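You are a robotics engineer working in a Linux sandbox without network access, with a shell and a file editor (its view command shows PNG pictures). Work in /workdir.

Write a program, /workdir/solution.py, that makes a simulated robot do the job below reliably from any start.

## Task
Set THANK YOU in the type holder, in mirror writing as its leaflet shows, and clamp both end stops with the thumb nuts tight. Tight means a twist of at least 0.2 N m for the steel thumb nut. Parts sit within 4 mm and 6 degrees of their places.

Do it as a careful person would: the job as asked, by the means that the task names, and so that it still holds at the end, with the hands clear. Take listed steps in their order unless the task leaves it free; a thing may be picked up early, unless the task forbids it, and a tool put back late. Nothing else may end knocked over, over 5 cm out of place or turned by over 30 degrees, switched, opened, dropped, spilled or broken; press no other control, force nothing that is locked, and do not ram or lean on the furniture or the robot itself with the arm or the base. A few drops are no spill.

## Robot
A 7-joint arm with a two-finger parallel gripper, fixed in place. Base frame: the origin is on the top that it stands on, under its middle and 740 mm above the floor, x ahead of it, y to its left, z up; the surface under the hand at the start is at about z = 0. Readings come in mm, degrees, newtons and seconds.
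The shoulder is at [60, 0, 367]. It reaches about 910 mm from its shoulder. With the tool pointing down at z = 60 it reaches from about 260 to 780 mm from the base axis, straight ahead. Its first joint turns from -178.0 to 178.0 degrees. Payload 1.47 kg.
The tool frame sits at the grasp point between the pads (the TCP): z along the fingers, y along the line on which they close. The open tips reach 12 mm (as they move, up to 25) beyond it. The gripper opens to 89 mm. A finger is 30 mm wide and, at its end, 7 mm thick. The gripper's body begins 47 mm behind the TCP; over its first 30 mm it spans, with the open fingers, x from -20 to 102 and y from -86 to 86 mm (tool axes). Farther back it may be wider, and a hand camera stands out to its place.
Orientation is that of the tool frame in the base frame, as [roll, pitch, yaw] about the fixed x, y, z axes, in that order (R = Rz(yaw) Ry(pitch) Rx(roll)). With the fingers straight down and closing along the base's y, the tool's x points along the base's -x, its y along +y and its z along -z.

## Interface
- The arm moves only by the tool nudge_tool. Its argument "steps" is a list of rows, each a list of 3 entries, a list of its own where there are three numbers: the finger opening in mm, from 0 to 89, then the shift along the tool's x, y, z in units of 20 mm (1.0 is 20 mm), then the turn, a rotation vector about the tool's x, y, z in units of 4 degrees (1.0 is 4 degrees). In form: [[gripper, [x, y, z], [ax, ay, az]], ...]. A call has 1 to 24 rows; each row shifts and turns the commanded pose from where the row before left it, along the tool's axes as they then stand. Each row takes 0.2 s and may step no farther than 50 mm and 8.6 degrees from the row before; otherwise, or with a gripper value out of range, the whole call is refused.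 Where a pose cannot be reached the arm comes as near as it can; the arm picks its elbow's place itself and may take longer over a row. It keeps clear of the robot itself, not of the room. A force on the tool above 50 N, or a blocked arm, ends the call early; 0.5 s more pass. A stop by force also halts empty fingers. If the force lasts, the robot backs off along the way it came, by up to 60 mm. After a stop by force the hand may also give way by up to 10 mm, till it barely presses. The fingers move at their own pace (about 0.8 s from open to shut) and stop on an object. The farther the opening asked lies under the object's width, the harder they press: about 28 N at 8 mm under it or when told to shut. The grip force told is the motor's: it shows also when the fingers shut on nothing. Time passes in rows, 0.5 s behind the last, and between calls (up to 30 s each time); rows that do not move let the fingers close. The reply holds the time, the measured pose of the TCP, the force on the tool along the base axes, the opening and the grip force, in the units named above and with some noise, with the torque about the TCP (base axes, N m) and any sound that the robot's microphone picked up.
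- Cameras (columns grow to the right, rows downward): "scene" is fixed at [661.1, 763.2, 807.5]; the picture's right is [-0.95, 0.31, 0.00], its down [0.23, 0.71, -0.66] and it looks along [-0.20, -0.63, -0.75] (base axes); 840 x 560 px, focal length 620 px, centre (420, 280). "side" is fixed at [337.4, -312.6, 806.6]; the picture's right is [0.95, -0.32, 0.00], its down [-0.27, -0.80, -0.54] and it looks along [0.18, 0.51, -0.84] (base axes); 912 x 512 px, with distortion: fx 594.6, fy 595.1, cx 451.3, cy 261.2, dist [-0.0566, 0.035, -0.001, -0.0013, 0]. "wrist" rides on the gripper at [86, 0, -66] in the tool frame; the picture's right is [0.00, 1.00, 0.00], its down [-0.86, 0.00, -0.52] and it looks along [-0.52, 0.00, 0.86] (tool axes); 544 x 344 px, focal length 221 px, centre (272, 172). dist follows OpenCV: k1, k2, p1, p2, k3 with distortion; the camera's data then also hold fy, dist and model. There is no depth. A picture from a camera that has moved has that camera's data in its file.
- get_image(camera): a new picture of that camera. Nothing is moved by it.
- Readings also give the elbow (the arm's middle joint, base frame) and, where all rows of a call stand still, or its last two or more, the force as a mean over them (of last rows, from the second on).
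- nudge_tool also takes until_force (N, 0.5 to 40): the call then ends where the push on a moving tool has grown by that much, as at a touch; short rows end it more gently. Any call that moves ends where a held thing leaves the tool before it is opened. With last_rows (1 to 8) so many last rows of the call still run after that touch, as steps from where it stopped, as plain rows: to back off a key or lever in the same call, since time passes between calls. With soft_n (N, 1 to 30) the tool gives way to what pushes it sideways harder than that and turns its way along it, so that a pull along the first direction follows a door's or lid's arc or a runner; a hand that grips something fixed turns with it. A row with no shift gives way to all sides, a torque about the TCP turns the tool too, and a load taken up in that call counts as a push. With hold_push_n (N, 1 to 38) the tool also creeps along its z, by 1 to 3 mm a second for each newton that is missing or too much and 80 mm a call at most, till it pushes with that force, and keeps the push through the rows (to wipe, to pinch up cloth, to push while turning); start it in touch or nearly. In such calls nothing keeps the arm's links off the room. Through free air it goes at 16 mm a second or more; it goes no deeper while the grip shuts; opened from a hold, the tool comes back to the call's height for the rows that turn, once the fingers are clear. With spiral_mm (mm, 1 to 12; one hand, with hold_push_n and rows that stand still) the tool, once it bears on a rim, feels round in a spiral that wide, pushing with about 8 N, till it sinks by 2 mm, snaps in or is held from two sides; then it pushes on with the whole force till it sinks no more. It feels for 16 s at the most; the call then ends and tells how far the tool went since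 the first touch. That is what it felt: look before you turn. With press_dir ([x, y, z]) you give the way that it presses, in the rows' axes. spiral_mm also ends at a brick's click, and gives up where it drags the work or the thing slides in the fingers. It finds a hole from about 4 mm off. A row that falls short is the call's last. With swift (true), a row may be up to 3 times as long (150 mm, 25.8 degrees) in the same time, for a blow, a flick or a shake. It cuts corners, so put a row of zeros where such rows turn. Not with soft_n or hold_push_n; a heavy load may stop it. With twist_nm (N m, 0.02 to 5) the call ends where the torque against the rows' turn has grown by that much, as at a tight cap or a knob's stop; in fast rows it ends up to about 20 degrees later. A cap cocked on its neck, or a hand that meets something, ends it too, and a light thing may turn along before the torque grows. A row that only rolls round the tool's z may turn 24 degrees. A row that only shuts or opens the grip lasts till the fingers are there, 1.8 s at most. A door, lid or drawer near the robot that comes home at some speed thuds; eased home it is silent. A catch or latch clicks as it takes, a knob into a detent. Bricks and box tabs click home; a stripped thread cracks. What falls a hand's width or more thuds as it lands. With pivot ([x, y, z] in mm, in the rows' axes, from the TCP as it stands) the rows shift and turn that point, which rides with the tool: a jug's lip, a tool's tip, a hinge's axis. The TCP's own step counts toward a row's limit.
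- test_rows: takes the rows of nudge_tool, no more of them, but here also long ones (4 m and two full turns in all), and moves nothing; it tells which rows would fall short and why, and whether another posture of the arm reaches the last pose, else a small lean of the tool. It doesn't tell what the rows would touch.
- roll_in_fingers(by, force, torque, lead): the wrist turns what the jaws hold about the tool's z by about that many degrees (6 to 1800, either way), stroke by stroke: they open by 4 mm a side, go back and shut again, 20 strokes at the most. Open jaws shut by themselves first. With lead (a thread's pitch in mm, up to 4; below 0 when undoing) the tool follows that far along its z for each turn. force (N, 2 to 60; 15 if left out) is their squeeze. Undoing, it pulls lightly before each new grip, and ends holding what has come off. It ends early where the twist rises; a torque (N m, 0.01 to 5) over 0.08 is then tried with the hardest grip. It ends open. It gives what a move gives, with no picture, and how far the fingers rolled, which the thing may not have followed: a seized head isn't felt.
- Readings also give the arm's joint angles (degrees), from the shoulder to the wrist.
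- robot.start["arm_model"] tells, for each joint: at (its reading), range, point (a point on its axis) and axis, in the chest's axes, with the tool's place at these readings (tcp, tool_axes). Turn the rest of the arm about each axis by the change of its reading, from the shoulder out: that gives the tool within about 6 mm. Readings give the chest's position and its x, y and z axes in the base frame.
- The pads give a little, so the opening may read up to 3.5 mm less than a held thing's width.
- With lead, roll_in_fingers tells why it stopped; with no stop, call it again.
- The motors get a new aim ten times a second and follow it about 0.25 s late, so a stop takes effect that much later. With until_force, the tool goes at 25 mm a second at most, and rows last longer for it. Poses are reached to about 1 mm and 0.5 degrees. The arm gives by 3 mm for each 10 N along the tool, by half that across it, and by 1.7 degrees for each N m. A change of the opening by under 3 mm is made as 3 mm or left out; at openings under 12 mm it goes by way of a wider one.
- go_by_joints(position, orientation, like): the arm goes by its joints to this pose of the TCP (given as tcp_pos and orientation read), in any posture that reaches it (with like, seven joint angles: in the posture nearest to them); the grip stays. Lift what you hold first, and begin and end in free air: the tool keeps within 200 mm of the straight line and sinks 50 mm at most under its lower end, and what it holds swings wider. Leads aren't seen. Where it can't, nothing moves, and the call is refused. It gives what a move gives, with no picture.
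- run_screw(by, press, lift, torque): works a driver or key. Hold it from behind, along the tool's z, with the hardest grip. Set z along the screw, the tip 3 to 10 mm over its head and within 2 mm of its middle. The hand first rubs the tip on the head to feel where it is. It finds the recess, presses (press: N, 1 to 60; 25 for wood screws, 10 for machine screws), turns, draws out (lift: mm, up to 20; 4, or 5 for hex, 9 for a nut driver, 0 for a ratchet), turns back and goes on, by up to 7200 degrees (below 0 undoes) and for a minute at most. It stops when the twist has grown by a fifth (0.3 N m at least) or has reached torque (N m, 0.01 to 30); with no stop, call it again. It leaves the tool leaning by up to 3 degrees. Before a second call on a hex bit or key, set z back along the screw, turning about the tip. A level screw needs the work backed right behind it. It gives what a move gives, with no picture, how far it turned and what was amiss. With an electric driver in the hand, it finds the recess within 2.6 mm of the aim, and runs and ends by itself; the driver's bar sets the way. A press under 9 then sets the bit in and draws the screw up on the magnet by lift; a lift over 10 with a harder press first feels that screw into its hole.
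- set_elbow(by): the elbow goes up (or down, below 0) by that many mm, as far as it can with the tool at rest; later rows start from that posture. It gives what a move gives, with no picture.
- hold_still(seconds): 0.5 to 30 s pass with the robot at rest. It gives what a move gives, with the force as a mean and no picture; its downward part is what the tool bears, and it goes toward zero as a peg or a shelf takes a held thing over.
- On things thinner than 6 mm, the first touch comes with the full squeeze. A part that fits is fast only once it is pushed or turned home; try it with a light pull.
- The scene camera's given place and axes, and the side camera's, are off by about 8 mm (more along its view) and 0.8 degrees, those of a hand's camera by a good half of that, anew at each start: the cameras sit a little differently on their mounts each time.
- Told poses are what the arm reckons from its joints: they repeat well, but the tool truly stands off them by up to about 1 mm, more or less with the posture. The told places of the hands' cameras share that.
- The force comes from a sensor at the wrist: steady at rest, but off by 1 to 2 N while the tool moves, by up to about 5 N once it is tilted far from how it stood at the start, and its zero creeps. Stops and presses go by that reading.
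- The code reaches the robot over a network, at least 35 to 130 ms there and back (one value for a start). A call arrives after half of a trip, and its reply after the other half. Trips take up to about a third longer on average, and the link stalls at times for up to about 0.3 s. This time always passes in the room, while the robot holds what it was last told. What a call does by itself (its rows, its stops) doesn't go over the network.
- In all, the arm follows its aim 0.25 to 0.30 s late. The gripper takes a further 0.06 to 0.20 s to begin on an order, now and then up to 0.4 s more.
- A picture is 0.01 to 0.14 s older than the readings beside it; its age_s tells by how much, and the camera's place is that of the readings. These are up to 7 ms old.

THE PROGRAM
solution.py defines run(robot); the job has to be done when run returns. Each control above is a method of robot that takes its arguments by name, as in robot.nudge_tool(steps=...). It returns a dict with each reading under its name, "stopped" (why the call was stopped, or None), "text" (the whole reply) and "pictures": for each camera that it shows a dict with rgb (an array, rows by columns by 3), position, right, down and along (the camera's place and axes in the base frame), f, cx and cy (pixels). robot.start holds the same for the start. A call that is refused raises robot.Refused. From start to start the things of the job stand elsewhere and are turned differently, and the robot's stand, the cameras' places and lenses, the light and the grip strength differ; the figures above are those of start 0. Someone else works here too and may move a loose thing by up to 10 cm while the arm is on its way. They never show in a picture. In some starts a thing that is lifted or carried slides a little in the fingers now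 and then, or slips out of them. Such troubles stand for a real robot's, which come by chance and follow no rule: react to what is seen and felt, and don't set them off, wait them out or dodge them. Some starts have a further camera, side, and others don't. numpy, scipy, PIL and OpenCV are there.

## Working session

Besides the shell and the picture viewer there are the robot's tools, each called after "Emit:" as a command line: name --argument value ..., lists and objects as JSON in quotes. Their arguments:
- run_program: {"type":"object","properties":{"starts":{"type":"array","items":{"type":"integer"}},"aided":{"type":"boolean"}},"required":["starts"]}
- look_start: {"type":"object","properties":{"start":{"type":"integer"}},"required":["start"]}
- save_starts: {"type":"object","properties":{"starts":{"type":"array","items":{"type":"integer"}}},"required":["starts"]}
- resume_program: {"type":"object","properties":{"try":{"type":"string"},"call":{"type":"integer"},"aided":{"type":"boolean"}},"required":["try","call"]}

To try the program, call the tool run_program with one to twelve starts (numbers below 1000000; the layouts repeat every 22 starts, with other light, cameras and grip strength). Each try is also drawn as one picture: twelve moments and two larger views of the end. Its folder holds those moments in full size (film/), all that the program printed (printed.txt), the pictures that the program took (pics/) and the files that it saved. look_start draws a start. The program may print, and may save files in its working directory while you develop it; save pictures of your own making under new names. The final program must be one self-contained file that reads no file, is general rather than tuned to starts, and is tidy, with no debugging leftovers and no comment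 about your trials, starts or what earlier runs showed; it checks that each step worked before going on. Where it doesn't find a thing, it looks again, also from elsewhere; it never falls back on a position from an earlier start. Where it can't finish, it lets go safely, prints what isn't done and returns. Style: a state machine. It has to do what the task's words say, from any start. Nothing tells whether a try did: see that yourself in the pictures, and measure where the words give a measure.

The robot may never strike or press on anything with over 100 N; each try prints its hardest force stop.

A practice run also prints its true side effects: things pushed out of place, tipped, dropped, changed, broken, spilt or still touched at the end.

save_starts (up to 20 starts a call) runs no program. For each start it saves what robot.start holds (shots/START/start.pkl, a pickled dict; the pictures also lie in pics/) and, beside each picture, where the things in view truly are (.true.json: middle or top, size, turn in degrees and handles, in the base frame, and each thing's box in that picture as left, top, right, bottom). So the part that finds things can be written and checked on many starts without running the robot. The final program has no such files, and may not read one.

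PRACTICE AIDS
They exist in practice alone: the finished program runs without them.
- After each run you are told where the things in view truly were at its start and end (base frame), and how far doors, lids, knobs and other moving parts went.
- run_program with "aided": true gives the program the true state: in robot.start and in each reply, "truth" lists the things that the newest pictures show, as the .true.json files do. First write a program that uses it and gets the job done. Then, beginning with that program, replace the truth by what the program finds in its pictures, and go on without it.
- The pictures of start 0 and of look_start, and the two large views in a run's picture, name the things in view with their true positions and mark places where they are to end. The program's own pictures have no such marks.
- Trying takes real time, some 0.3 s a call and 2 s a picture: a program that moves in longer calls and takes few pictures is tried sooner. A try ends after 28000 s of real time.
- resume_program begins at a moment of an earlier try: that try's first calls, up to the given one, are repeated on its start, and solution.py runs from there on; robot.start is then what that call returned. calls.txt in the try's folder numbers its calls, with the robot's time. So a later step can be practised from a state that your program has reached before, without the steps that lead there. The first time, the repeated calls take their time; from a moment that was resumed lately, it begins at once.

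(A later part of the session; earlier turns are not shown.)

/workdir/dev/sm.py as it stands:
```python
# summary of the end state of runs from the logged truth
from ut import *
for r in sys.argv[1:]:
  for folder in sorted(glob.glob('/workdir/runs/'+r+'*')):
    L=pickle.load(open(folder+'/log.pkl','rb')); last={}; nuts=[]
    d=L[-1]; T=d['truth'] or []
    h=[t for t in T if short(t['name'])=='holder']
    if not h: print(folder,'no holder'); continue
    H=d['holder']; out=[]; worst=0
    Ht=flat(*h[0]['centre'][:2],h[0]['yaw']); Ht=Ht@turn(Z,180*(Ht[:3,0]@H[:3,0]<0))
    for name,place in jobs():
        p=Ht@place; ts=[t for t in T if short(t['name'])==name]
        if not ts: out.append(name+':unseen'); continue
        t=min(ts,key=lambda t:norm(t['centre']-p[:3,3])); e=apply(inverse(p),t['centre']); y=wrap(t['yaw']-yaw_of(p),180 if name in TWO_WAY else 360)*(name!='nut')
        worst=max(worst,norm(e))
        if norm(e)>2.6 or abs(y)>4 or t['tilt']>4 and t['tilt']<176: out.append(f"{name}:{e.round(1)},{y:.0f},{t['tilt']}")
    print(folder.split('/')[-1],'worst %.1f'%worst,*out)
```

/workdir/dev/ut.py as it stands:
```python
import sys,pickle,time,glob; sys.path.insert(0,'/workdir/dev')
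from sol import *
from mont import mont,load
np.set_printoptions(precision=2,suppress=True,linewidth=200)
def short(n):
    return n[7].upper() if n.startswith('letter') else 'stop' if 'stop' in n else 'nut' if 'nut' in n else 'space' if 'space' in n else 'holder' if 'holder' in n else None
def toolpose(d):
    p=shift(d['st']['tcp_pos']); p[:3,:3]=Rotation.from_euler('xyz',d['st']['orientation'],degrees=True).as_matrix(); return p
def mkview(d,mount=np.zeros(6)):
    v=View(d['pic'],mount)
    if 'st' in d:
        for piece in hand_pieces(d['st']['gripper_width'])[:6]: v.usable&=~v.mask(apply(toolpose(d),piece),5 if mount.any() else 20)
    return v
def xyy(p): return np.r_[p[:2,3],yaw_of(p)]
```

Emit:
run_program --starts '[79,80,81,82,83,84,85,86,87]' --aided true

```text
start 79: the program ran to its end; ended at 971 s after 641 calls; force stops 0; side effects: none; picture: runs/042_start79/film.png
truly, at the start (base frame, mm): type holder middle [176.0, 327.0, 19.0], turned -169.0 degrees; letter t type middle [313.0, 595.0, 12.0], turned 11.0 degrees; letter h type middle [339.0, 240.0, 12.0], turned -94.0 degrees; letter a type middle [410.0, 501.0, 12.0], turned -53.0 degrees; letter n type middle [311.0, -15.0, 12.0], turned -28.0 degrees; letter k type middle [222.0, 481.0, 12.0], turned -18.0 degrees; brass space middle [380.0, 182.0, 10.0], turned 128.0 degrees; letter y type middle [430.0, 597.0, 12.0], turned 45.0 degrees; letter o type middle [259.0, 17.0, 12.0], turned 168.0 degrees; letter u type middle [207.0, 656.0, 12.0], turned 119.0 degrees; black end stop middle [148.0, 471.0, 8.0], turned 23.0 degrees; black end stop middle [271.0, 172.0, 8.0], turned -21.0 degrees; steel thumb nut middle [285.0, 707.0, 7.0], turned -165.0 degrees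; steel thumb nut middle [412.0, 133.0, 7.0], turned 58.0 degrees; letter e type middle [270.0, 565.0, 12.0], turned -87.0 degrees
truly, at the end (base frame, mm): type holder middle [176.0, 326.0, 19.0], turned -169.0 degrees; letter t type middle [243.0, 339.0, 32.0], turned 11.0 degrees; letter h type middle [227.0, 336.0, 32.0], turned 10.0 degrees; letter a type middle [210.0, 333.0, 32.0], turned 10.0 degrees; letter n type middle [193.0, 329.0, 32.0], turned -170.0 degrees; letter k type middle [176.0, 326.0, 32.0], turned 10.0 degrees; brass space middle [160.0, 324.0, 30.0], turned -170.0 degrees; letter y type middle [145.0, 320.0, 32.0], turned 10.0 degrees; letter o type middle [127.0, 317.0, 32.0], turned 10.0 degrees; letter u type middle [110.0, 314.0, 32.0], turned 10.0 degrees; black end stop middle [278.0, 346.0, 19.0], turned 11.0 degrees; black end stop middle [75.0, 307.0, 19.0], turned -170.0 degrees; steel thumb nut middle [64.0, 305.0, 33.0], turned 167.0 degrees; steel thumb nut middle [289.0, 348.0, 33.0], turned -63.0 degrees; letter e type middle [270.0, 565.0, 12.0], turned -87.0 degrees; letter v type middle [200.0, 40.0, 12.0], turned -90.0 degrees
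THANK YOU is set and both end stops are clamped.
6 Y slipped out of fingers; 7 O slipped out of fingers; 7 O has slid in fingers; 8 U slipped out of fingers

start 80: the program ran to its end; ended at 852 s after 578 calls; force stops 0; side effects: none; picture: runs/042_start80/film.png
truly, at the start (base frame, mm): type holder middle [189.0, 282.0, 19.0], turned 148.0 degrees; letter t type middle [276.0, 453.0, 12.0], turned -115.0 degrees; letter h type middle [198.0, 134.0, 12.0], turned 123.0 degrees; letter a type middle [96.0, 516.0, 12.0], turned -98.0 degrees; letter n type middle [362.0, 176.0, 12.0], turned 121.0 degrees; letter k type middle [189.0, 532.0, 12.0], turned -69.0 degrees; brass space middle [462.0, -39.0, 10.0], turned -50.0 degrees; letter y type middle [372.0, 399.0, 12.0], turned -22.0 degrees; letter o type middle [281.0, 13.0, 12.0], turned 111.0 degrees; letter u type middle [207.0, 668.0, 12.0], turned -150.0 degrees; black end stop middle [339.0, 583.0, 8.0], turned 50.0 degrees; black end stop middle [266.0, 121.0, 8.0], turned -102.0 degrees; steel thumb nut middle [192.0, 622.0, 7.0], turned -151.0 degrees; steel thumb nut middle [337.0, -65.0, 7.0], turned -90.0 degrees; type leaflet middle [556.0, 309.0, 133.0], turned -89.0 degrees; letter v type middle [200.0, -10.0, 12.0], turned -90.0 degrees
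truly, at the end (base frame, mm): type holder middle [189.0, 282.0, 19.0], turned 148.0 degrees; letter t type middle [131.0, 318.0, 32.0], turned 148.0 degrees; letter h type middle [145.0, 310.0, 32.0], turned 148.0 degrees; letter a type middle [159.0, 301.0, 32.0], turned 148.0 degrees; letter n type middle [174.0, 291.0, 32.0], turned -32.0 degrees; letter k type middle [188.0, 282.0, 32.0], turned 148.0 degrees; brass space middle [202.0, 273.0, 30.0], turned 148.0 degrees; letter y type middle [216.0, 264.0, 32.0], turned 148.0 degrees; letter o type middle [232.0, 255.0, 32.0], turned -32.0 degrees; letter u type middle [246.0, 245.0, 32.0], turned 148.0 degrees; black end stop middle [275.0, 227.0, 19.0], turned -32.0 degrees; black end stop middle [102.0, 337.0, 19.0], turned 148.0 degrees; steel thumb nut middle [286.0, 221.0, 33.0], turned -13.0 degrees; steel thumb nut middle [92.0, 343.0, 33.0], turned 138.0 degrees; letter v type middle [200.0, -10.0, 12.0], turned -90.0 degrees; letter e type middle [270.0, 515.0, 12.0], turned -87.0 degrees
THANK YOU is set and both end stops are clamped.
0 T slipped out of fingers; 1 H slipped out of fingers

start 81: the program ran to its end; ended at 715 s after 465 calls; force stops 0; side effects: none; picture: runs/042_start81/film.png
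truly, at the start (base frame, mm): type holder middle [306.0, 88.0, 19.0], turned -60.0 degrees; letter t type middle [519.0, 109.0, 12.0], turned -89.0 degrees; letter h type middle [363.0, -241.0, 12.0], turned -145.0 degrees; letter a type middle [472.0, 208.0, 12.0], turned -116.0 degrees; letter n type middle [204.0, -155.0, 12.0], turned 149.0 degrees; letter k type middle [456.0, 75.0, 12.0], turned -123.0 degrees; brass space middle [101.0, -231.0, 10.0], turned 81.0 degrees; letter y type middle [492.0, 149.0, 12.0], turned -101.0 degrees; letter o type middle [161.0, -52.0, 12.0], turned -8.0 degrees; letter u type middle [734.0, 191.0, 12.0], turned -177.0 degrees; black end stop middle [343.0, 299.0, 8.0], turned -180.0 degrees; black end stop middle [254.0, -193.0, 8.0], turned 9.0 degrees; steel thumb nut middle [505.0, 41.0, 7.0], turned -90.0 degrees; steel thumb nut middle [521.0, -24.0, 7.0], turned -161.0 degrees; letter e type middle [590.0, 209.0, 12.0], turned -132.0 degrees; type leaflet middle [662.0, -139.0, 133.0], turned -137.0 degrees
truly, at the end (base frame, mm): type holder middle [305.0, 88.0, 19.0], turned -60.0 degrees; letter t type middle [272.0, 147.0, 32.0], turned 120.0 degrees; letter h type middle [280.0, 133.0, 32.0], turned 120.0 degrees; letter a type middle [289.0, 118.0, 32.0], turned 120.0 degrees; letter n type middle [297.0, 103.0, 32.0], turned 120.0 degrees; letter k type middle [305.0, 88.0, 32.0], turned 120.0 degrees; brass space middle [313.0, 75.0, 30.0], turned -60.0 degrees; letter y type middle [322.0, 59.0, 32.0], turned 119.0 degrees; letter o type middle [331.0, 44.0, 32.0], turned -60.0 degrees; letter u type middle [339.0, 29.0, 32.0], turned 120.0 degrees; black end stop middle [255.0, 177.0, 19.0],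 turned 120.0 degrees; black end stop middle [356.0, -2.0, 19.0], turned -60.0 degrees; steel thumb nut middle [249.0, 188.0, 33.0], turned 82.0 degrees; steel thumb nut middle [362.0, -12.0, 33.0], turned 38.0 degrees; letter v type middle [170.0, -113.0, 12.0], turned -135.0 degrees; letter r type middle [177.0, -205.0, 12.0], turned -135.0 degrees
THANK YOU is set and both end stops are clamped.

start 82: the program ran to its end; ended at 246 s after 164 calls; force stops 0; side effects: none; picture: runs/042_start82/film.png
truly, at the start (base frame, mm): type holder middle [142.0, 453.0, 19.0], turned -77.0 degrees; letter t type middle [121.0, 632.0, 12.0], turned -17.0 degrees; letter h type middle [247.0, 358.0, 12.0], turned -75.0 degrees; letter a type middle [418.0, 472.0, 12.0], turned -178.0 degrees; letter n type middle [179.0, 201.0, 12.0], turned 135.0 degrees; letter k type middle [272.0, 712.0, 12.0], turned 74.0 degrees; brass space middle [471.0, 91.0, 10.0], turned 44.0 degrees; letter y type middle [382.0, 699.0, 12.0], turned -31.0 degrees; letter o type middle [329.0, 250.0, 12.0], turned -117.0 degrees; letter u type middle [377.0, 475.0, 12.0], turned 118.0 degrees; black end stop middle [330.0, 399.0, 8.0], turned 158.0 degrees; black end stop middle [399.0, 247.0, 8.0], turned 11.0 degrees; steel thumb nut middle [365.0, 598.0, 7.0], turned 175.0 degrees; steel thumb nut middle [315.0, 148.0, 7.0], turned -30.0 degrees; type leaflet middle [559.0, 362.0, 133.0], turned -90.0 degrees; letter e type middle [270.0, 615.0, 12.0], turned -87.0 degrees
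truly, at the end (base frame, mm): type holder middle [142.0, 453.0, 19.0], turned -77.0 degrees; letter t type middle [127.0, 519.0, 32.0], turned 103.0 degrees; letter h type middle [130.0, 503.0, 32.0], turned 103.0 degrees; letter a type middle [134.0, 486.0, 32.0], turned 103.0 degrees; letter n type middle [124.0, 185.0, 11.0], turned 76.0 degrees; letter k type middle [272.0, 712.0, 12.0], turned 74.0 degrees; brass space middle [471.0, 91.0, 10.0], turned 44.0 degrees; letter y type middle [382.0, 699.0, 12.0], turned -31.0 degrees; letter o type middle [329.0, 250.0, 12.0], turned -117.0 degrees; letter u type middle [377.0, 475.0, 12.0], turned 118.0 degrees; black end stop middle [330.0, 399.0, 8.0], turned 158.0 degrees; black end stop middle [399.0, 247.0, 8.0], turned 11.0 degrees; steel thumb nut middle [365.0, 598.0, 7.0], turned 175.0 degrees; steel thumb nut middle [315.0, 148.0, 7.0], turned -30.0 degrees; letter v type middle [200.0, 90.0, 12.0], turned -90.0 degrees; letter r type middle [270.0, 30.0, 12.0], turned -90.0 degrees
Not done: N, K, space, Y, O, U, stop, stop, nut, nut; there is no free spot for the N.
3 fingers shut on nothing in place; 3 fingers shut on nothing in place; 3 N slipped out of fingers; GIVE UP there is no free spot for

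start 83: the program ran to its end; ended at 728 s after 487 calls; force stops 0; side effects: none; picture: runs/042_start83/film.png
truly, at the start (base frame, mm): type holder middle [266.0, 376.0, 19.0], turned 85.0 degrees; letter t type middle [138.0, 455.0, 12.0], turned -139.0 degrees; letter h type middle [387.0, 94.0, 12.0], turned 46.0 degrees; letter a type middle [305.0, 690.0, 12.0], turned 165.0 degrees; letter n type middle [256.0, 2.0, 12.0], turned -146.0 degrees; letter k type middle [81.0, 418.0, 12.0], turned 24.0 degrees; brass space middle [281.0, 180.0, 10.0], turned -35.0 degrees; letter y type middle [135.0, 586.0, 12.0], turned 68.0 degrees; letter o type middle [239.0, 208.0, 12.0], turned 165.0 degrees; letter u type middle [252.0, 778.0, 12.0], turned 14.0 degrees; black end stop middle [263.0, 578.0, 8.0], turned -13.0 degrees; black end stop middle [313.0, 130.0, 8.0], turned -171.0 degrees; steel thumb nut middle [360.0, 546.0, 7.0], turned 78.0 degrees; steel thumb nut middle [233.0, 144.0, 7.0], turned 133.0 degrees; letter e type middle [220.0, 665.0, 12.0], turned -87.0 degrees; letter v type middle [150.0, 140.0, 12.0], turned -90.0 degrees
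truly, at the end (base frame, mm): type holder middle [266.0, 376.0, 19.0], turned 85.0 degrees; letter t type middle [272.0, 443.0, 32.0], turned 85.0 degrees; letter h type middle [270.0, 427.0, 32.0], turned 85.0 degrees; letter a type middle [269.0, 410.0, 32.0], turned 85.0 degrees; letter n type middle [267.0, 393.0, 32.0], turned 85.0 degrees; letter k type middle [266.0, 376.0, 32.0], turned 85.0 degrees; brass space middle [264.0, 360.0, 30.0], turned -95.0 degrees; letter y type middle [263.0, 345.0, 32.0], turned 85.0 degrees; letter o type middle [262.0, 327.0, 32.0], turned -95.0 degrees; letter u type middle [260.0, 310.0, 32.0], turned 85.0 degrees; black end stop middle [275.0, 479.0, 19.0], turned 85.0 degrees; black end stop middle [257.0, 273.0, 19.0], turned -95.0 degrees; steel thumb nut middle [256.0, 262.0, 33.0], turned -28.0 degrees; steel thumb nut middle [276.0, 490.0, 33.0], turned -92.0 degrees; type leaflet middle [520.0, 419.0, 133.0], turned -88.0 degrees; letter v type middle [150.0, 140.0, 12.0], turned -90.0 degrees
THANK YOU is set and both end stops are clamped.

start 84: the program ran to its end; ended at 700 s after 473 calls; force stops 0; side effects: none; picture: runs/042_start84/film.png
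truly, at the start (base frame, mm): type holder middle [143.0, 324.0, 19.0], turned -49.0 degrees; letter t type middle [53.0, 525.0, 12.0], turned 81.0 degrees; letter h type middle [276.0, 29.0, 12.0], turned -120.0 degrees; letter a type middle [-15.0, 617.0, 12.0], turned -51.0 degrees; letter n type middle [299.0, 204.0, 12.0], turned 79.0 degrees; letter k type middle [239.0, 638.0, 12.0], turned -145.0 degrees; brass space middle [336.0, 81.0, 10.0], turned 106.0 degrees; letter y type middle [256.0, 500.0, 12.0], turned 69.0 degrees; letter o type middle [259.0, -32.0, 12.0], turned 90.0 degrees; letter u type middle [326.0, 607.0, 12.0], turned -141.0 degrees; black end stop middle [306.0, 353.0, 8.0], turned -154.0 degrees; black end stop middle [155.0, 109.0, 8.0], turned -135.0 degrees; steel thumb nut middle [382.0, 276.0, 7.0], turned 140.0 degrees; steel thumb nut middle [261.0, 83.0, 7.0], turned -89.0 degrees; letter e type middle [220.0, 565.0, 12.0], turned -87.0 degrees
truly, at the end (base frame, mm): type holder middle [143.0, 324.0, 19.0], turned -49.0 degrees; letter t type middle [99.0, 375.0, 32.0], turned 131.0 degrees; letter h type middle [109.0, 363.0, 32.0], turned 131.0 degrees; letter a type middle [121.0, 350.0, 32.0], turned 131.0 degrees; letter n type middle [132.0, 337.0, 32.0], turned 131.0 degrees; letter k type middle [143.0, 324.0, 32.0], turned 131.0 degrees; brass space middle [153.0, 312.0, 30.0], turned -49.0 degrees; letter y type middle [164.0, 300.0, 32.0], turned 131.0 degrees; letter o type middle [176.0, 286.0, 32.0], turned 131.0 degrees; letter u type middle [187.0, 273.0, 32.0], turned 131.0 degrees; black end stop middle [76.0, 402.0, 19.0], turned 131.0 degrees; black end stop middle [210.0, 246.0, 19.0], turned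 -49.0 degrees; steel thumb nut middle [217.0, 237.0, 33.0], turned 110.0 degrees; steel thumb nut middle [68.0, 411.0, 33.0], turned -60.0 degrees; letter v type middle [150.0, 40.0, 12.0], turned -90.0 degrees; letter e type middle [220.0, 565.0, 12.0], turned -87.0 degrees
THANK YOU is set and both end stops are clamped.
1 H is no longer where it was seen

start 85: the program ran to its end; ended at 755 s after 510 calls; force stops 0; side effects: none; picture: runs/042_start85/film.png
truly, at the start (base frame, mm): type holder middle [417.0, 78.0, 19.0], turned -135.0 degrees; letter t type middle [540.0, 33.0, 12.0], turned -114.0 degrees; letter h type middle [159.0, -47.0, 12.0], turned 36.0 degrees; letter a type middle [767.0, 268.0, 12.0], turned 110.0 degrees; letter n type middle [242.0, -236.0, 12.0], turned 179.0 degrees; letter k type middle [690.0, 175.0, 12.0], turned 73.0 degrees; brass space middle [315.0, -58.0, 10.0], turned 134.0 degrees; letter y type middle [598.0, 219.0, 12.0], turned 38.0 degrees; letter o type middle [262.0, -16.0, 12.0], turned 170.0 degrees; letter u type middle [486.0, 301.0, 12.0], turned 63.0 degrees; black end stop middle [466.0, 2.0, 8.0], turned -175.0 degrees; black end stop middle [349.0, -127.0, 8.0], turned -171.0 degrees; steel thumb nut middle [337.0, 158.0, 7.0], turned 133.0 degrees; steel thumb nut middle [288.0, -173.0, 7.0], turned -133.0 degrees; letter e type middle [626.0, 244.0, 12.0], turned -132.0 degrees; letter v type middle [205.0, -78.0, 12.0], turned -135.0 degrees
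truly, at the end (base frame, mm): type holder middle [417.0, 78.0, 19.0], turned -135.0 degrees; letter t type middle [465.0, 126.0, 32.0], turned 45.0 degrees; letter h type middle [454.0, 115.0, 32.0], turned 45.0 degrees; letter a type middle [442.0, 103.0, 32.0], turned 45.0 degrees; letter n type middle [430.0, 90.0, 32.0], turned -135.0 degrees; letter k type middle [418.0, 78.0, 32.0], turned 45.0 degrees; brass space middle [406.0, 67.0, 30.0], turned -135.0 degrees; letter y type middle [395.0, 56.0, 32.0], turned 45.0 degrees; letter o type middle [383.0, 43.0, 32.0], turned -135.0 degrees; letter u type middle [370.0, 31.0, 32.0], turned 45.0 degrees; black end stop middle [490.0, 151.0, 19.0], turned 45.0 degrees; black end stop middle [344.0, 5.0, 19.0], turned -135.0 degrees; steel thumb nut middle [498.0, 159.0, 33.0], turned -102.0 degrees; steel thumb nut middle [336.0, -3.0, 33.0], turned -177.0 degrees; letter v type middle [205.0, -78.0, 12.0], turned -135.0 degrees; letter e type middle [626.0, 244.0, 12.0], turned -132.0 degrees
THANK YOU is set and both end stops are clamped.
9 fingers shut on nothing in place

start 86: the program ran to its end; ended at 731 s after 493 calls; force stops 0; side effects: none; picture: runs/042_start86/film.png
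truly, at the start (base frame, mm): type holder middle [133.0, 424.0, 19.0], turned -14.0 degrees; letter t type middle [-20.0, 520.0, 12.0], turned 8.0 degrees; letter h type middle [165.0, 18.0, 12.0], turned -19.0 degrees; letter a type middle [317.0, 647.0, 12.0], turned 38.0 degrees; letter n type middle [288.0, 65.0, 12.0], turned -131.0 degrees; letter k type middle [134.0, 566.0, 12.0], turned 107.0 degrees; brass space middle [360.0, 165.0, 10.0], turned 54.0 degrees; letter y type middle [265.0, 686.0, 12.0], turned -67.0 degrees; letter o type middle [312.0, 288.0, 12.0], turned 164.0 degrees; letter u type middle [312.0, 580.0, 12.0], turned 135.0 degrees; black end stop middle [346.0, 379.0, 8.0], turned 161.0 degrees; black end stop middle [184.0, 174.0, 8.0], turned 109.0 degrees; steel thumb nut middle [354.0, 526.0, 7.0], turned 85.0 degrees; steel thumb nut middle [114.0, 291.0, 7.0], turned -77.0 degrees
truly, at the end (base frame, mm): type holder middle [133.0, 424.0, 19.0], turned -15.0 degrees; letter t type middle [67.0, 441.0, 32.0], turned 166.0 degrees; letter h type middle [83.0, 436.0, 32.0], turned 166.0 degrees; letter a type middle [100.0, 433.0, 32.0], turned 166.0 degrees; letter n type middle [117.0, 428.0, 32.0], turned 166.0 degrees; letter k type middle [133.0, 424.0, 32.0], turned 166.0 degrees; brass space middle [149.0, 420.0, 30.0], turned -14.0 degrees; letter y type middle [164.0, 415.0, 32.0], turned 166.0 degrees; letter o type middle [181.0, 412.0, 32.0], turned -14.0 degrees; letter u type middle [198.0, 407.0, 32.0], turned 166.0 degrees; black end stop middle [34.0, 450.0, 19.0], turned 166.0 degrees; black end stop middle [232.0, 399.0, 19.0], turned -15.0 degrees; steel thumb nut middle [244.0, 395.0, 33.0], turned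 -107.0 degrees; steel thumb nut middle [22.0, 452.0, 33.0], turned 110.0 degrees; letter e type middle [220.0, 615.0, 12.0], turned -87.0 degrees; letter v type middle [150.0, 90.0, 12.0], turned -90.0 degrees
THANK YOU is set and both end stops are clamped.
0 T is no longer where it was seen

start 87: the program ran to its end; ended at 836 s after 556 calls; force stops 0; side effects: none; picture: runs/042_start87/film.png
truly, at the start (base frame, mm): type holder middle [117.0, 264.0, 19.0], turned -169.0 degrees; letter t type middle [419.0, 578.0, 12.0], turned -4.0 degrees; letter h type middle [362.0, 224.0, 12.0], turned -87.0 degrees; letter a type middle [216.0, 622.0, 12.0], turned 120.0 degrees; letter n type middle [444.0, -56.0, 12.0], turned -75.0 degrees; letter k type middle [360.0, 610.0, 12.0], turned -124.0 degrees; brass space middle [291.0, 65.0, 10.0], turned -180.0 degrees; letter y type middle [163.0, 423.0, 12.0], turned -8.0 degrees; letter o type middle [487.0, 105.0, 12.0], turned 119.0 degrees; letter u type middle [270.0, 368.0, 12.0], turned 146.0 degrees; black end stop middle [288.0, 495.0, 8.0], turned -141.0 degrees; black end stop middle [390.0, 289.0, 8.0], turned -169.0 degrees; steel thumb nut middle [227.0, 499.0, 7.0], turned 161.0 degrees; steel thumb nut middle [325.0, 164.0, 7.0], turned 108.0 degrees; letter e type middle [270.0, 565.0, 12.0], turned -87.0 degrees
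truly, at the end (base frame, mm): type holder middle [120.0, 310.0, 19.0], turned -173.0 degrees; letter t type middle [187.0, 318.0, 32.0], turned 7.0 degrees; letter h type middle [171.0, 316.0, 32.0], turned 7.0 degrees; letter a type middle [154.0, 314.0, 32.0], turned 7.0 degrees; letter n type middle [137.0, 312.0, 32.0], turned 7.0 degrees; letter k type middle [120.0, 310.0, 32.0], turned 7.0 degrees; brass space middle [104.0, 308.0, 30.0], turned 7.0 degrees; letter y type middle [89.0, 306.0, 32.0], turned 7.0 degrees; letter o type middle [71.0, 304.0, 32.0], turned -173.0 degrees; letter u type middle [54.0, 302.0, 32.0], turned 7.0 degrees; black end stop middle [222.0, 323.0, 19.0], turned 7.0 degrees; black end stop middle [18.0, 297.0, 19.0], turned -173.0 degrees; steel thumb nut middle [234.0, 324.0, 33.0], turned 11.0 degrees; steel thumb nut middle [7.0, 296.0, 33.0], turned 135.0 degrees; letter e type middle [270.0, 565.0, 12.0], turned -87.0 degrees; letter v type middle [200.0, 40.0, 12.0], turned -90.0 degrees
THANK YOU is set and both end stops are clamped.
0 holder stands in way of ; 0 holder stands in way of ; 5 fingers shut on nothing in place; 10 stop slipped out of fingers
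```

```bash
cd /workdir; tail -90 runs/042_start82/dbg.txt | cut -c1-220; python3 dev/sm.py 042; cat dev/src/70_plans.py
```

```text
carry A <425.8 472.3 80.1|-178.0>
  pic 28 call 85
  slide 0 0.93
  holder <0.0 0.1 0.0|-0.0>
insert_type A <136.1 480.0 93.7|103.4>
  stopped nudge_tool stopped in row 15: the force on the tool changed by as much as [137.1, 476.2, 55.5] [0.1, -0.2, 0.8]
  down [-3.83 0.27 0.20] [0.10 -0.20 0.80]
  slid [-0.41 0.20 0.61] [0.20 -0.30 -0.50]
check A <136.0 479.9 105.9|103.4>
  pic 29 call 92
choose A <136.0 479.9 105.9|103.4>
approach N <136.0 479.9 105.9|103.4>
  pic 30 call 94
  measured 0.28 <-0.7 0.3 0.0|-0.4> False 32.00 0.00
take N <178.5 200.9 83.5|45.1>
! 3 the fingers shut on nothing in place of the N
search N <178.0 199.5 106.1|45.2>
  pic 31 call 101
  pic 32 call 103
  stray [179.02 200.42 12.00] 1.73
examine N <179.3 200.5 200.1|-59.9>
  pic 33 call 105
  pic 34 call 109
  pic 35 call 111
  stray [179.82 201.22 12.00] 2.51
  stray [151.02 230.02 50.00] 0.68
! examined N <179.4 200.8 11.5|134.7> [-0.00 0.00 1.00] 0.25 3
inspect N <239.5 200.1 62.9|179.9>
  things K[273, 712] E[270, 615] Y[382, 699] U[378, 474] nut[366, 598] stop[331, 398] stop[400, 247] O[330, 250] V[200, 90] nut[316, 148] R[271, 30] space[471, 91] N[179, 201]
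choose N <239.5 200.1 62.9|179.9>
approach N <239.5 200.1 62.9|179.9>
  pic 36 call 113
  measured 0.29 <0.2 0.8 0.0|-0.0> False 32.00 0.00
take N <179.0 200.7 83.5|44.9>
! 3 the fingers shut on nothing in place of the N
search N <179.1 200.3 106.2|44.4>
  pic 37 call 120
  pic 38 call 122
  stray [178.73 200.35 12.00] 1.73
examine N <179.9 200.4 200.0|-35.5>
  pic 39 call 124
  pic 40 call 128
  pic 41 call 132
  stray [179.53 201.15 12.00] 2.50
  stray [213.13 179.55 50.00] 0.72
  stray [150.73 229.95 50.00] 0.71
! examined N <179.4 201.0 11.5|134.6> [0.00 -0.00 1.00] 0.25 3
inspect N <172.1 242.9 79.2|-80.3>
  look at <110.0 1.8 10.0|0.0> 1
inspect N <172.1 242.9 79.2|-80.3>
  look at <110.0 1.8 10.0|0.0> 2
inspect N <172.1 242.9 79.2|-80.3>
  look at <110.0 1.8 10.0|0.0> 3
inspect N <172.1 242.9 79.2|-80.3>
  things K[273, 712] E[270, 615] Y[382, 699] U[378, 474] nut[366, 598] stop[331, 398] stop[400, 247] O[330, 250] V[200, 90] nut[316, 148] R[271, 30] space[471, 91] N[179, 201] None[110, 2]
choose N <172.1 242.9 79.2|-80.3>
approach N <172.1 242.9 79.2|-80.3>
  pic 42 call 136
  measured 0.27 <0.1 0.7 0.0|0.3> False 32.00 -0.00
take N <183.1 204.1 78.9|44.9>
  stopped nudge_tool stopped in row 4: the held thing left the tool; the commanded  [181.7, 202.9, 73.7] [0.0, -0.2, 0.1]
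lost N <181.7 202.9 73.7|44.8>
! 3 the N slipped out of the fingers
search N <181.4 202.7 104.2|44.8>
  pic 43 call 144
  pic 44 call 146
  stray [130.58 183.90 18.00] 1.62
examine N <179.4 200.4 200.3|-10.2>
  pic 45 call 148
  pic 46 call 150
  stray [124.18 182.30 7.00] 1.61
  stray [160.18 187.10 50.00] 1.26
! examined N <126.2 184.3 11.5|76.5> [0.00 -0.00 1.00] 0.29 2
inspect N <166.0 181.3 148.5|-5.2>
  things K[273, 712] E[270, 615] Y[382, 699] U[378, 474] nut[366, 598] stop[331, 398] stop[400, 247] O[330, 250] V[200, 90] nut[316, 148] R[271, 30] space[471, 91] N[126, 184]
choose N <166.0 181.3 148.5|-5.2>
review N <166.0 181.3 148.5|-5.2>
  pic 47 call 152
  pic 48 call 154
  review 2 [True, True, True]
choose N <122.7 440.6 154.0|33.1>
approach N <122.7 440.6 154.0|33.1>
  pic 49 call 157
  measured 0.25 <0.3 -0.1 0.0|-0.6> False 32.00 -35.00
take N <169.6 173.8 75.5|-13.6>
! 3 the N lies awkwardly
set_down N <141.8 180.7 40.4|-14.1>
! GIVE UP there is no free spot for the N
  stopped nudge_tool stopped in row 4: the force on the tool changed by as much as  [142.7, 181.0, 35.0] [-0.1, 1.5, 0.9]
END clock 246.00 calls 164 pics 50 cpu 28.34
042_start79 worst 1.3
042_start80 worst 1.7
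042_start81 worst 1.6
042_start82 worst 475.1 N:[-273.8   77.8  -20.5],-27,90 K:[ 223.6 -184.9  -19.5],-29,0 space:[-410.  -239.1  -19.5],-59,0 Y:[ 218.1 -289.2  -19.5],-134,0 O:[-189.8 -136.5  -19.5],-40,0 U:[  35.9 -233.9  -19.5],15,0 stop:[-197.6 -171.   -11.5],55,0 stop:[ -7.8 171.  -11.5],-125,0 nut:[ -23.6 -249.9  -26.5],0,0 nut:[221.4 100.  -26.5],0,0
042_start83 worst 1.4
042_start84 worst 1.4
042_start85 worst 1.6
042_start86 worst 1.8
042_start87 worst 1.3
# ---------------------------------------------------------------- grasps and places

APPROACH = 50
SLIDE = 12  # how far a part can slide down the fingers before it falls
TIP = finger_reach(21)
TILTS = (0, 15, -15, 25, -25, 35, -35, 45, 55)
TWO_WAY = ("N", "O", "space")

# A way to take a part: the tool's pose in the part's frame, the opening and the joints for the approach,
# the hand's tilt at which the part stands level on the table again, and whether it can be set so.
Grasp = collections.namedtuple("Grasp", "tool opening joints lean direct")


def approach(pose):
    return [backed_off(pose, by) for by in (APPROACH, 25, 12, 0)]


def setting_grasps(name):
    """Tool poses, in the part's frame, with which it can be set into the holder."""
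    width, _, height = SIZES[name]
    if name == "nut":
        return [shift(0, 0, 3 + TIP - height / 2) @ hand_down(heading) for heading in range(0, 360, 30)]
    if name == "stop":
        return [shift(STOP_HOLE - 3, 0, 6.2 + TIP - height / 2) @ hand_down(heading) for heading in (0, 180)]
    # The fingers are wider than a type; they stand out only on the side where the line is still open.
    grasps = [shift(width / 2 - 16.5, 0, 10.2 + TIP - height / 2) @ hand_down(heading) for heading in (0, 180)]
    return grasps + [turn(Z, 180) @ grasp for grasp in grasps if name in TWO_WAY]


def hover_height(name, place):
    """How far above its place a part is clear of all that is in the holder, even if it slides in the fingers."""
    return CHANNEL_FLOOR + TYPE_HEIGHT + SLIDE + 3 - (place[2, 3] - SIZES[name][2] / 2)


def width_across(name, tool):
    return np.ptp(body(name) @ tool[:3, 1])


def on_table(name, tool, lean):
    """The pose of a part so held, standing on the table at the origin under a hand of this tilt."""
    pose = hand_down(0, lean) @ inverse(tool)
    return shift(-pose[:2, 3], -apply(pose, body(name))[:, 2].min()) @ pose


def release_tilt(lean):
    """The nearest tilt that the table leaves room for; the part tips the rest of the way by itself."""
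    return np.clip(lean, min(TILTS), max(TILTS))


def sides(name):
    """The directions, in a part's frame, in which it has a face or a rim."""
    return [*circles(1, 0), Z, -Z] if name == "nut" else [X, -X, Y, -Y, Z, -Z]


def hand_frames(thing):
    """(cost, tool pose at the part's middle in its frame) for all ways in which the fingers might close on it."""
    for axis, skew in itertools.product(sides(thing.name), (0,) if thing.name == "nut" else (0, 15, -15, 28, -28)):
        across = apply(turn(Z, skew), thing.pose[:3, :3] @ axis)
        if abs(across[2]) > 0.65:
            continue
        down = (across[2] * across - Z) / np.sqrt(1 - across[2] ** 2)
        frame = np.eye(4)
        frame[:3, :3] = thing.pose[:3, :3].T @ np.c_[np.cross(across, down), across, down]
        for tilt in TILTS:
            cost = abs(tilt) + 2 * abs(skew) + 100 * abs(across[2]) + max(width_across(thing.name, frame) - 30, 0)
            yield cost, frame @ turn(Y, tilt)


def leans(name, tool):
    """(cost, tilt of the hand) for each face on which a part so held can be put down."""
    for up in sides(name):
        x, y, z = up @ tool[:3, :3]
        lean = np.degrees(np.arctan2(x, -z))
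        short = abs(lean - release_tilt(lean))
        if abs(y) < 0.25 and short < 22:
            yield 400 * turns_to_right(name, hand_down(0, lean) @ inverse(tool)) + 0.3 * abs(lean) + 3 * short, lean


class Planner:
    def __init__(self, arm, room):
        self.arm, self.room = arm, room

    def seats(self, name, place, tool, holder, obstacles):
        """(pose of the part, joints above it) for each way to set a part so held into its place."""
        spins = (180 * (name in TWO_WAY and tool[0, 3] > 0),)
        for spin in (-yaw_of(tool), 180 - yaw_of(tool)) if name == "nut" else spins:
            seat = place @ turn(Z, spin)
            hand = holder @ seat @ tool
            sweep = range(0, 360, 15) if name == "nut" else ()
            if all(obstacles.hand_clear(hand @ turn(Z, angle), 37) for angle in sweep):
                joints = self.arm.posture([lifted(hand, hover_height(name, place)), hand], obstacles, 32)
                if joints is not None:
                    yield seat, joints

    def workable(self, holder):
        """True if all the rest can be set with the holder standing so."""
        obstacles = self.room.obstacles([])
        return all(any(any(self.seats(name, place, tool, holder, obstacles)) for tool in setting_grasps(name)[:2])
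                   for name, place in self.room.todo()[::-1])

    def reach_for(self, thing, tool, obstacles, lean, direct):
        """The grasp with this tool pose, if the hand can come in to it and shut."""
        width, hand = width_across(thing.name, tool), thing.pose @ tool
        if obstacles.hand_clear(hand, width):
            for play, spare in ((16, 5), (10, 3), (6, 0)):
                if obstacles.hand_clear(hand, width + play + spare):
                    joints = self.arm.posture(approach(hand), obstacles, width + play)
                    if joints is not None:
                        return Grasp(tool, width + play, joints, lean, direct)
        return None

    def direct_grasps(self, thing, place):
        """Grasps that take the part straight into the holder, best first."""
        obstacles, found = self.room.obstacles(self.room.solids(but=thing.pose)), []
        for tool in setting_grasps(thing.name) if thing.standing() else ():
            grasp = self.reach_for(thing, tool, obstacles, 0, True)
            seat = grasp and next(self.seats(thing.name, place, tool, self.room.holder, self.room.obstacles([])), None)
            if seat:
                wrists = np.array([grasp.joints[6], seat[1][6]])
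                cost = 0.3 * self.arm.effort(grasp.joints) + 4 * np.maximum(abs(wrists) - 120, 0).sum()
                # With the camera on a stop's outer side the holder's end is in the picture.
                found.append((cost - 5 * grasp.opening - 200 * (thing.name == "stop") * tool[0, 0], grasp))
        return [grasp for _, grasp in sorted(found, key=lambda entry: entry[0])]

    def fetching_grasps(self, thing):
        """Any grasps, also with a leaning hand, that can bring the part to a better spot or right it; best first."""
        name, obstacles = thing.name, self.room.obstacles(self.room.solids(but=thing.pose))
        asides = (0, 4, -4, 9, -9) + (18, -18, 26, -26) * (name == "stop")
        options = [(cost + more + 2 * abs(aside), frame @ shift(aside, 0, 0), lean)
                   for cost, frame in hand_frames(thing) for more, lean in leans(name, frame) for aside in asides]
        for _, frame, lean in sorted(options, key=lambda entry: entry[0]):
            for depth in (8, 5.5, 3.5, 1.5, -0.5, -2.5):
                tool = frame @ shift(0, 0, depth - TIP)
                x, _, z = apply(inverse(tool), body(name, 7)).T
                if ((abs(x) < 15) & (z < TIP)).mean() < 0.2:
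                    break
                fingers = hand_points(round(width_across(name, tool)))
                put_down = on_table(name, tool, release_tilt(lean)) @ tool
                if clear_of(apply(put_down, fingers), [TABLE]) and obstacles.clear(apply(thing.pose @ tool, fingers)):
                    grasp = self.reach_for(thing, tool, obstacles, lean, False)
                    if grasp and grasp.joints[3] > 25 and abs(grasp.joints[6]) < 160:
                        yield grasp
                    break

    def free_spots(self, near, room_around):
        """Points of bare table that are well clear of everything, the nearest first."""
        obstacles = self.room.obstacles()
        spots = grid(np.arange(-200, 750, 25), np.arange(-650, 700, 25), (8,))
        out = norm(spots[:, :2] - SHOULDER, axis=1)
        spots = spots[(out > 280) & (out < 620)]
        around = grid(*[(-room_around, 0, room_around)] * 2, (0,))
        for spot in spots[np.argsort(norm(spots[:, :2] - near[:2, 3], axis=1))]:
            if obstacles.clear(spot[None], room_around, [PLATE]) and obstacles.clear(spot + around):
                yield spot

    def set_downs(self, name, grasp, place=None):
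        """(pose of the hand, joints) above spots for the held part, from which it can go straight to `place`."""
        obstacles, heading = self.room.obstacles(), yaw_of(self.arm.pose)
        level, released = (on_table(name, grasp.tool, lean) for lean in (grasp.lean, release_tilt(grasp.lean)))
        choosy = place is not None and turns_to_right(name, level) == 0
        spots = itertools.chain(*(itertools.islice(self.free_spots(self.arm.pose, room), 0, 180, 3) for room in (55, 38)))
        for spot in spots:
            for spin in (0, 30, -30, 60, -60, 90, -90, 135, -135, 180):
                there = flat(*spot[:2], heading + spin)
                hand = lifted(there @ released @ grasp.tool, 3)
                joints = self.arm.posture([lifted(hand, 32), *approach(hand)[::-1]], obstacles, self.arm.width + 10)
                if joints is not None and joints[3] < 152 and abs(joints[6]) < 150 and (
                        not choosy or self.direct_grasps(Thing(name, there @ level), place)):
                    yield lifted(hand, 32), joints
                    break

    def pulls(self):
        """Ways to draw the holder by its walls to where it can be worked on: (tool pose, its end, joints); least first."""
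        holder, obstacles = self.room.holder, self.room.obstacles(self.room.loose())
        footprint = grid(np.linspace(-1, 1, 23) * HOLDER_SIZE[0] / 2, np.linspace(-1, 1, 6) * HOLDER_SIZE[1] / 2, (9,))
        changes = grid(np.arange(-80, 81, 8), np.arange(-80, 81, 8), np.arange(-25, 26, 5))
        # The fingers can turn the holder only while it slides.
        changes = changes[norm(changes[:, :2], axis=1) > np.maximum(3 * abs(changes[:, 2]), 10)]
        grips = [shift(x, 0, 15) @ hand_down(heading, tilt) @ shift(0, 0, -TIP + abs(tilt) / -4)
                 for tilt in (0, 15, -15) for x in (0, 30, -30, 58, -58) for heading in (0, 180)]
        for change in sorted(changes, key=lambda change: norm(change * (1, 1, 1.5))):
            stages = [holder @ flat(*change * share) for share in (0.5, 1)]
            sways = (shift(x, y, 0) @ stages[1] for x, y in ((0, 0), (4, 4), (4, -4), (-4, 4), (-4, -4)))
            if all(obstacles.clear(apply(stage, footprint), 2) for stage in stages) and all(map(self.workable, sways)):
                for grip in grips:
                    joints = self.arm.posture(approach(holder @ grip) + [stages[1] @ grip], obstacles, 46)
                    if joints is not None and abs(joints[6]) < 140:
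                        yield holder @ grip, stages[1] @ grip, joints
                        break
```

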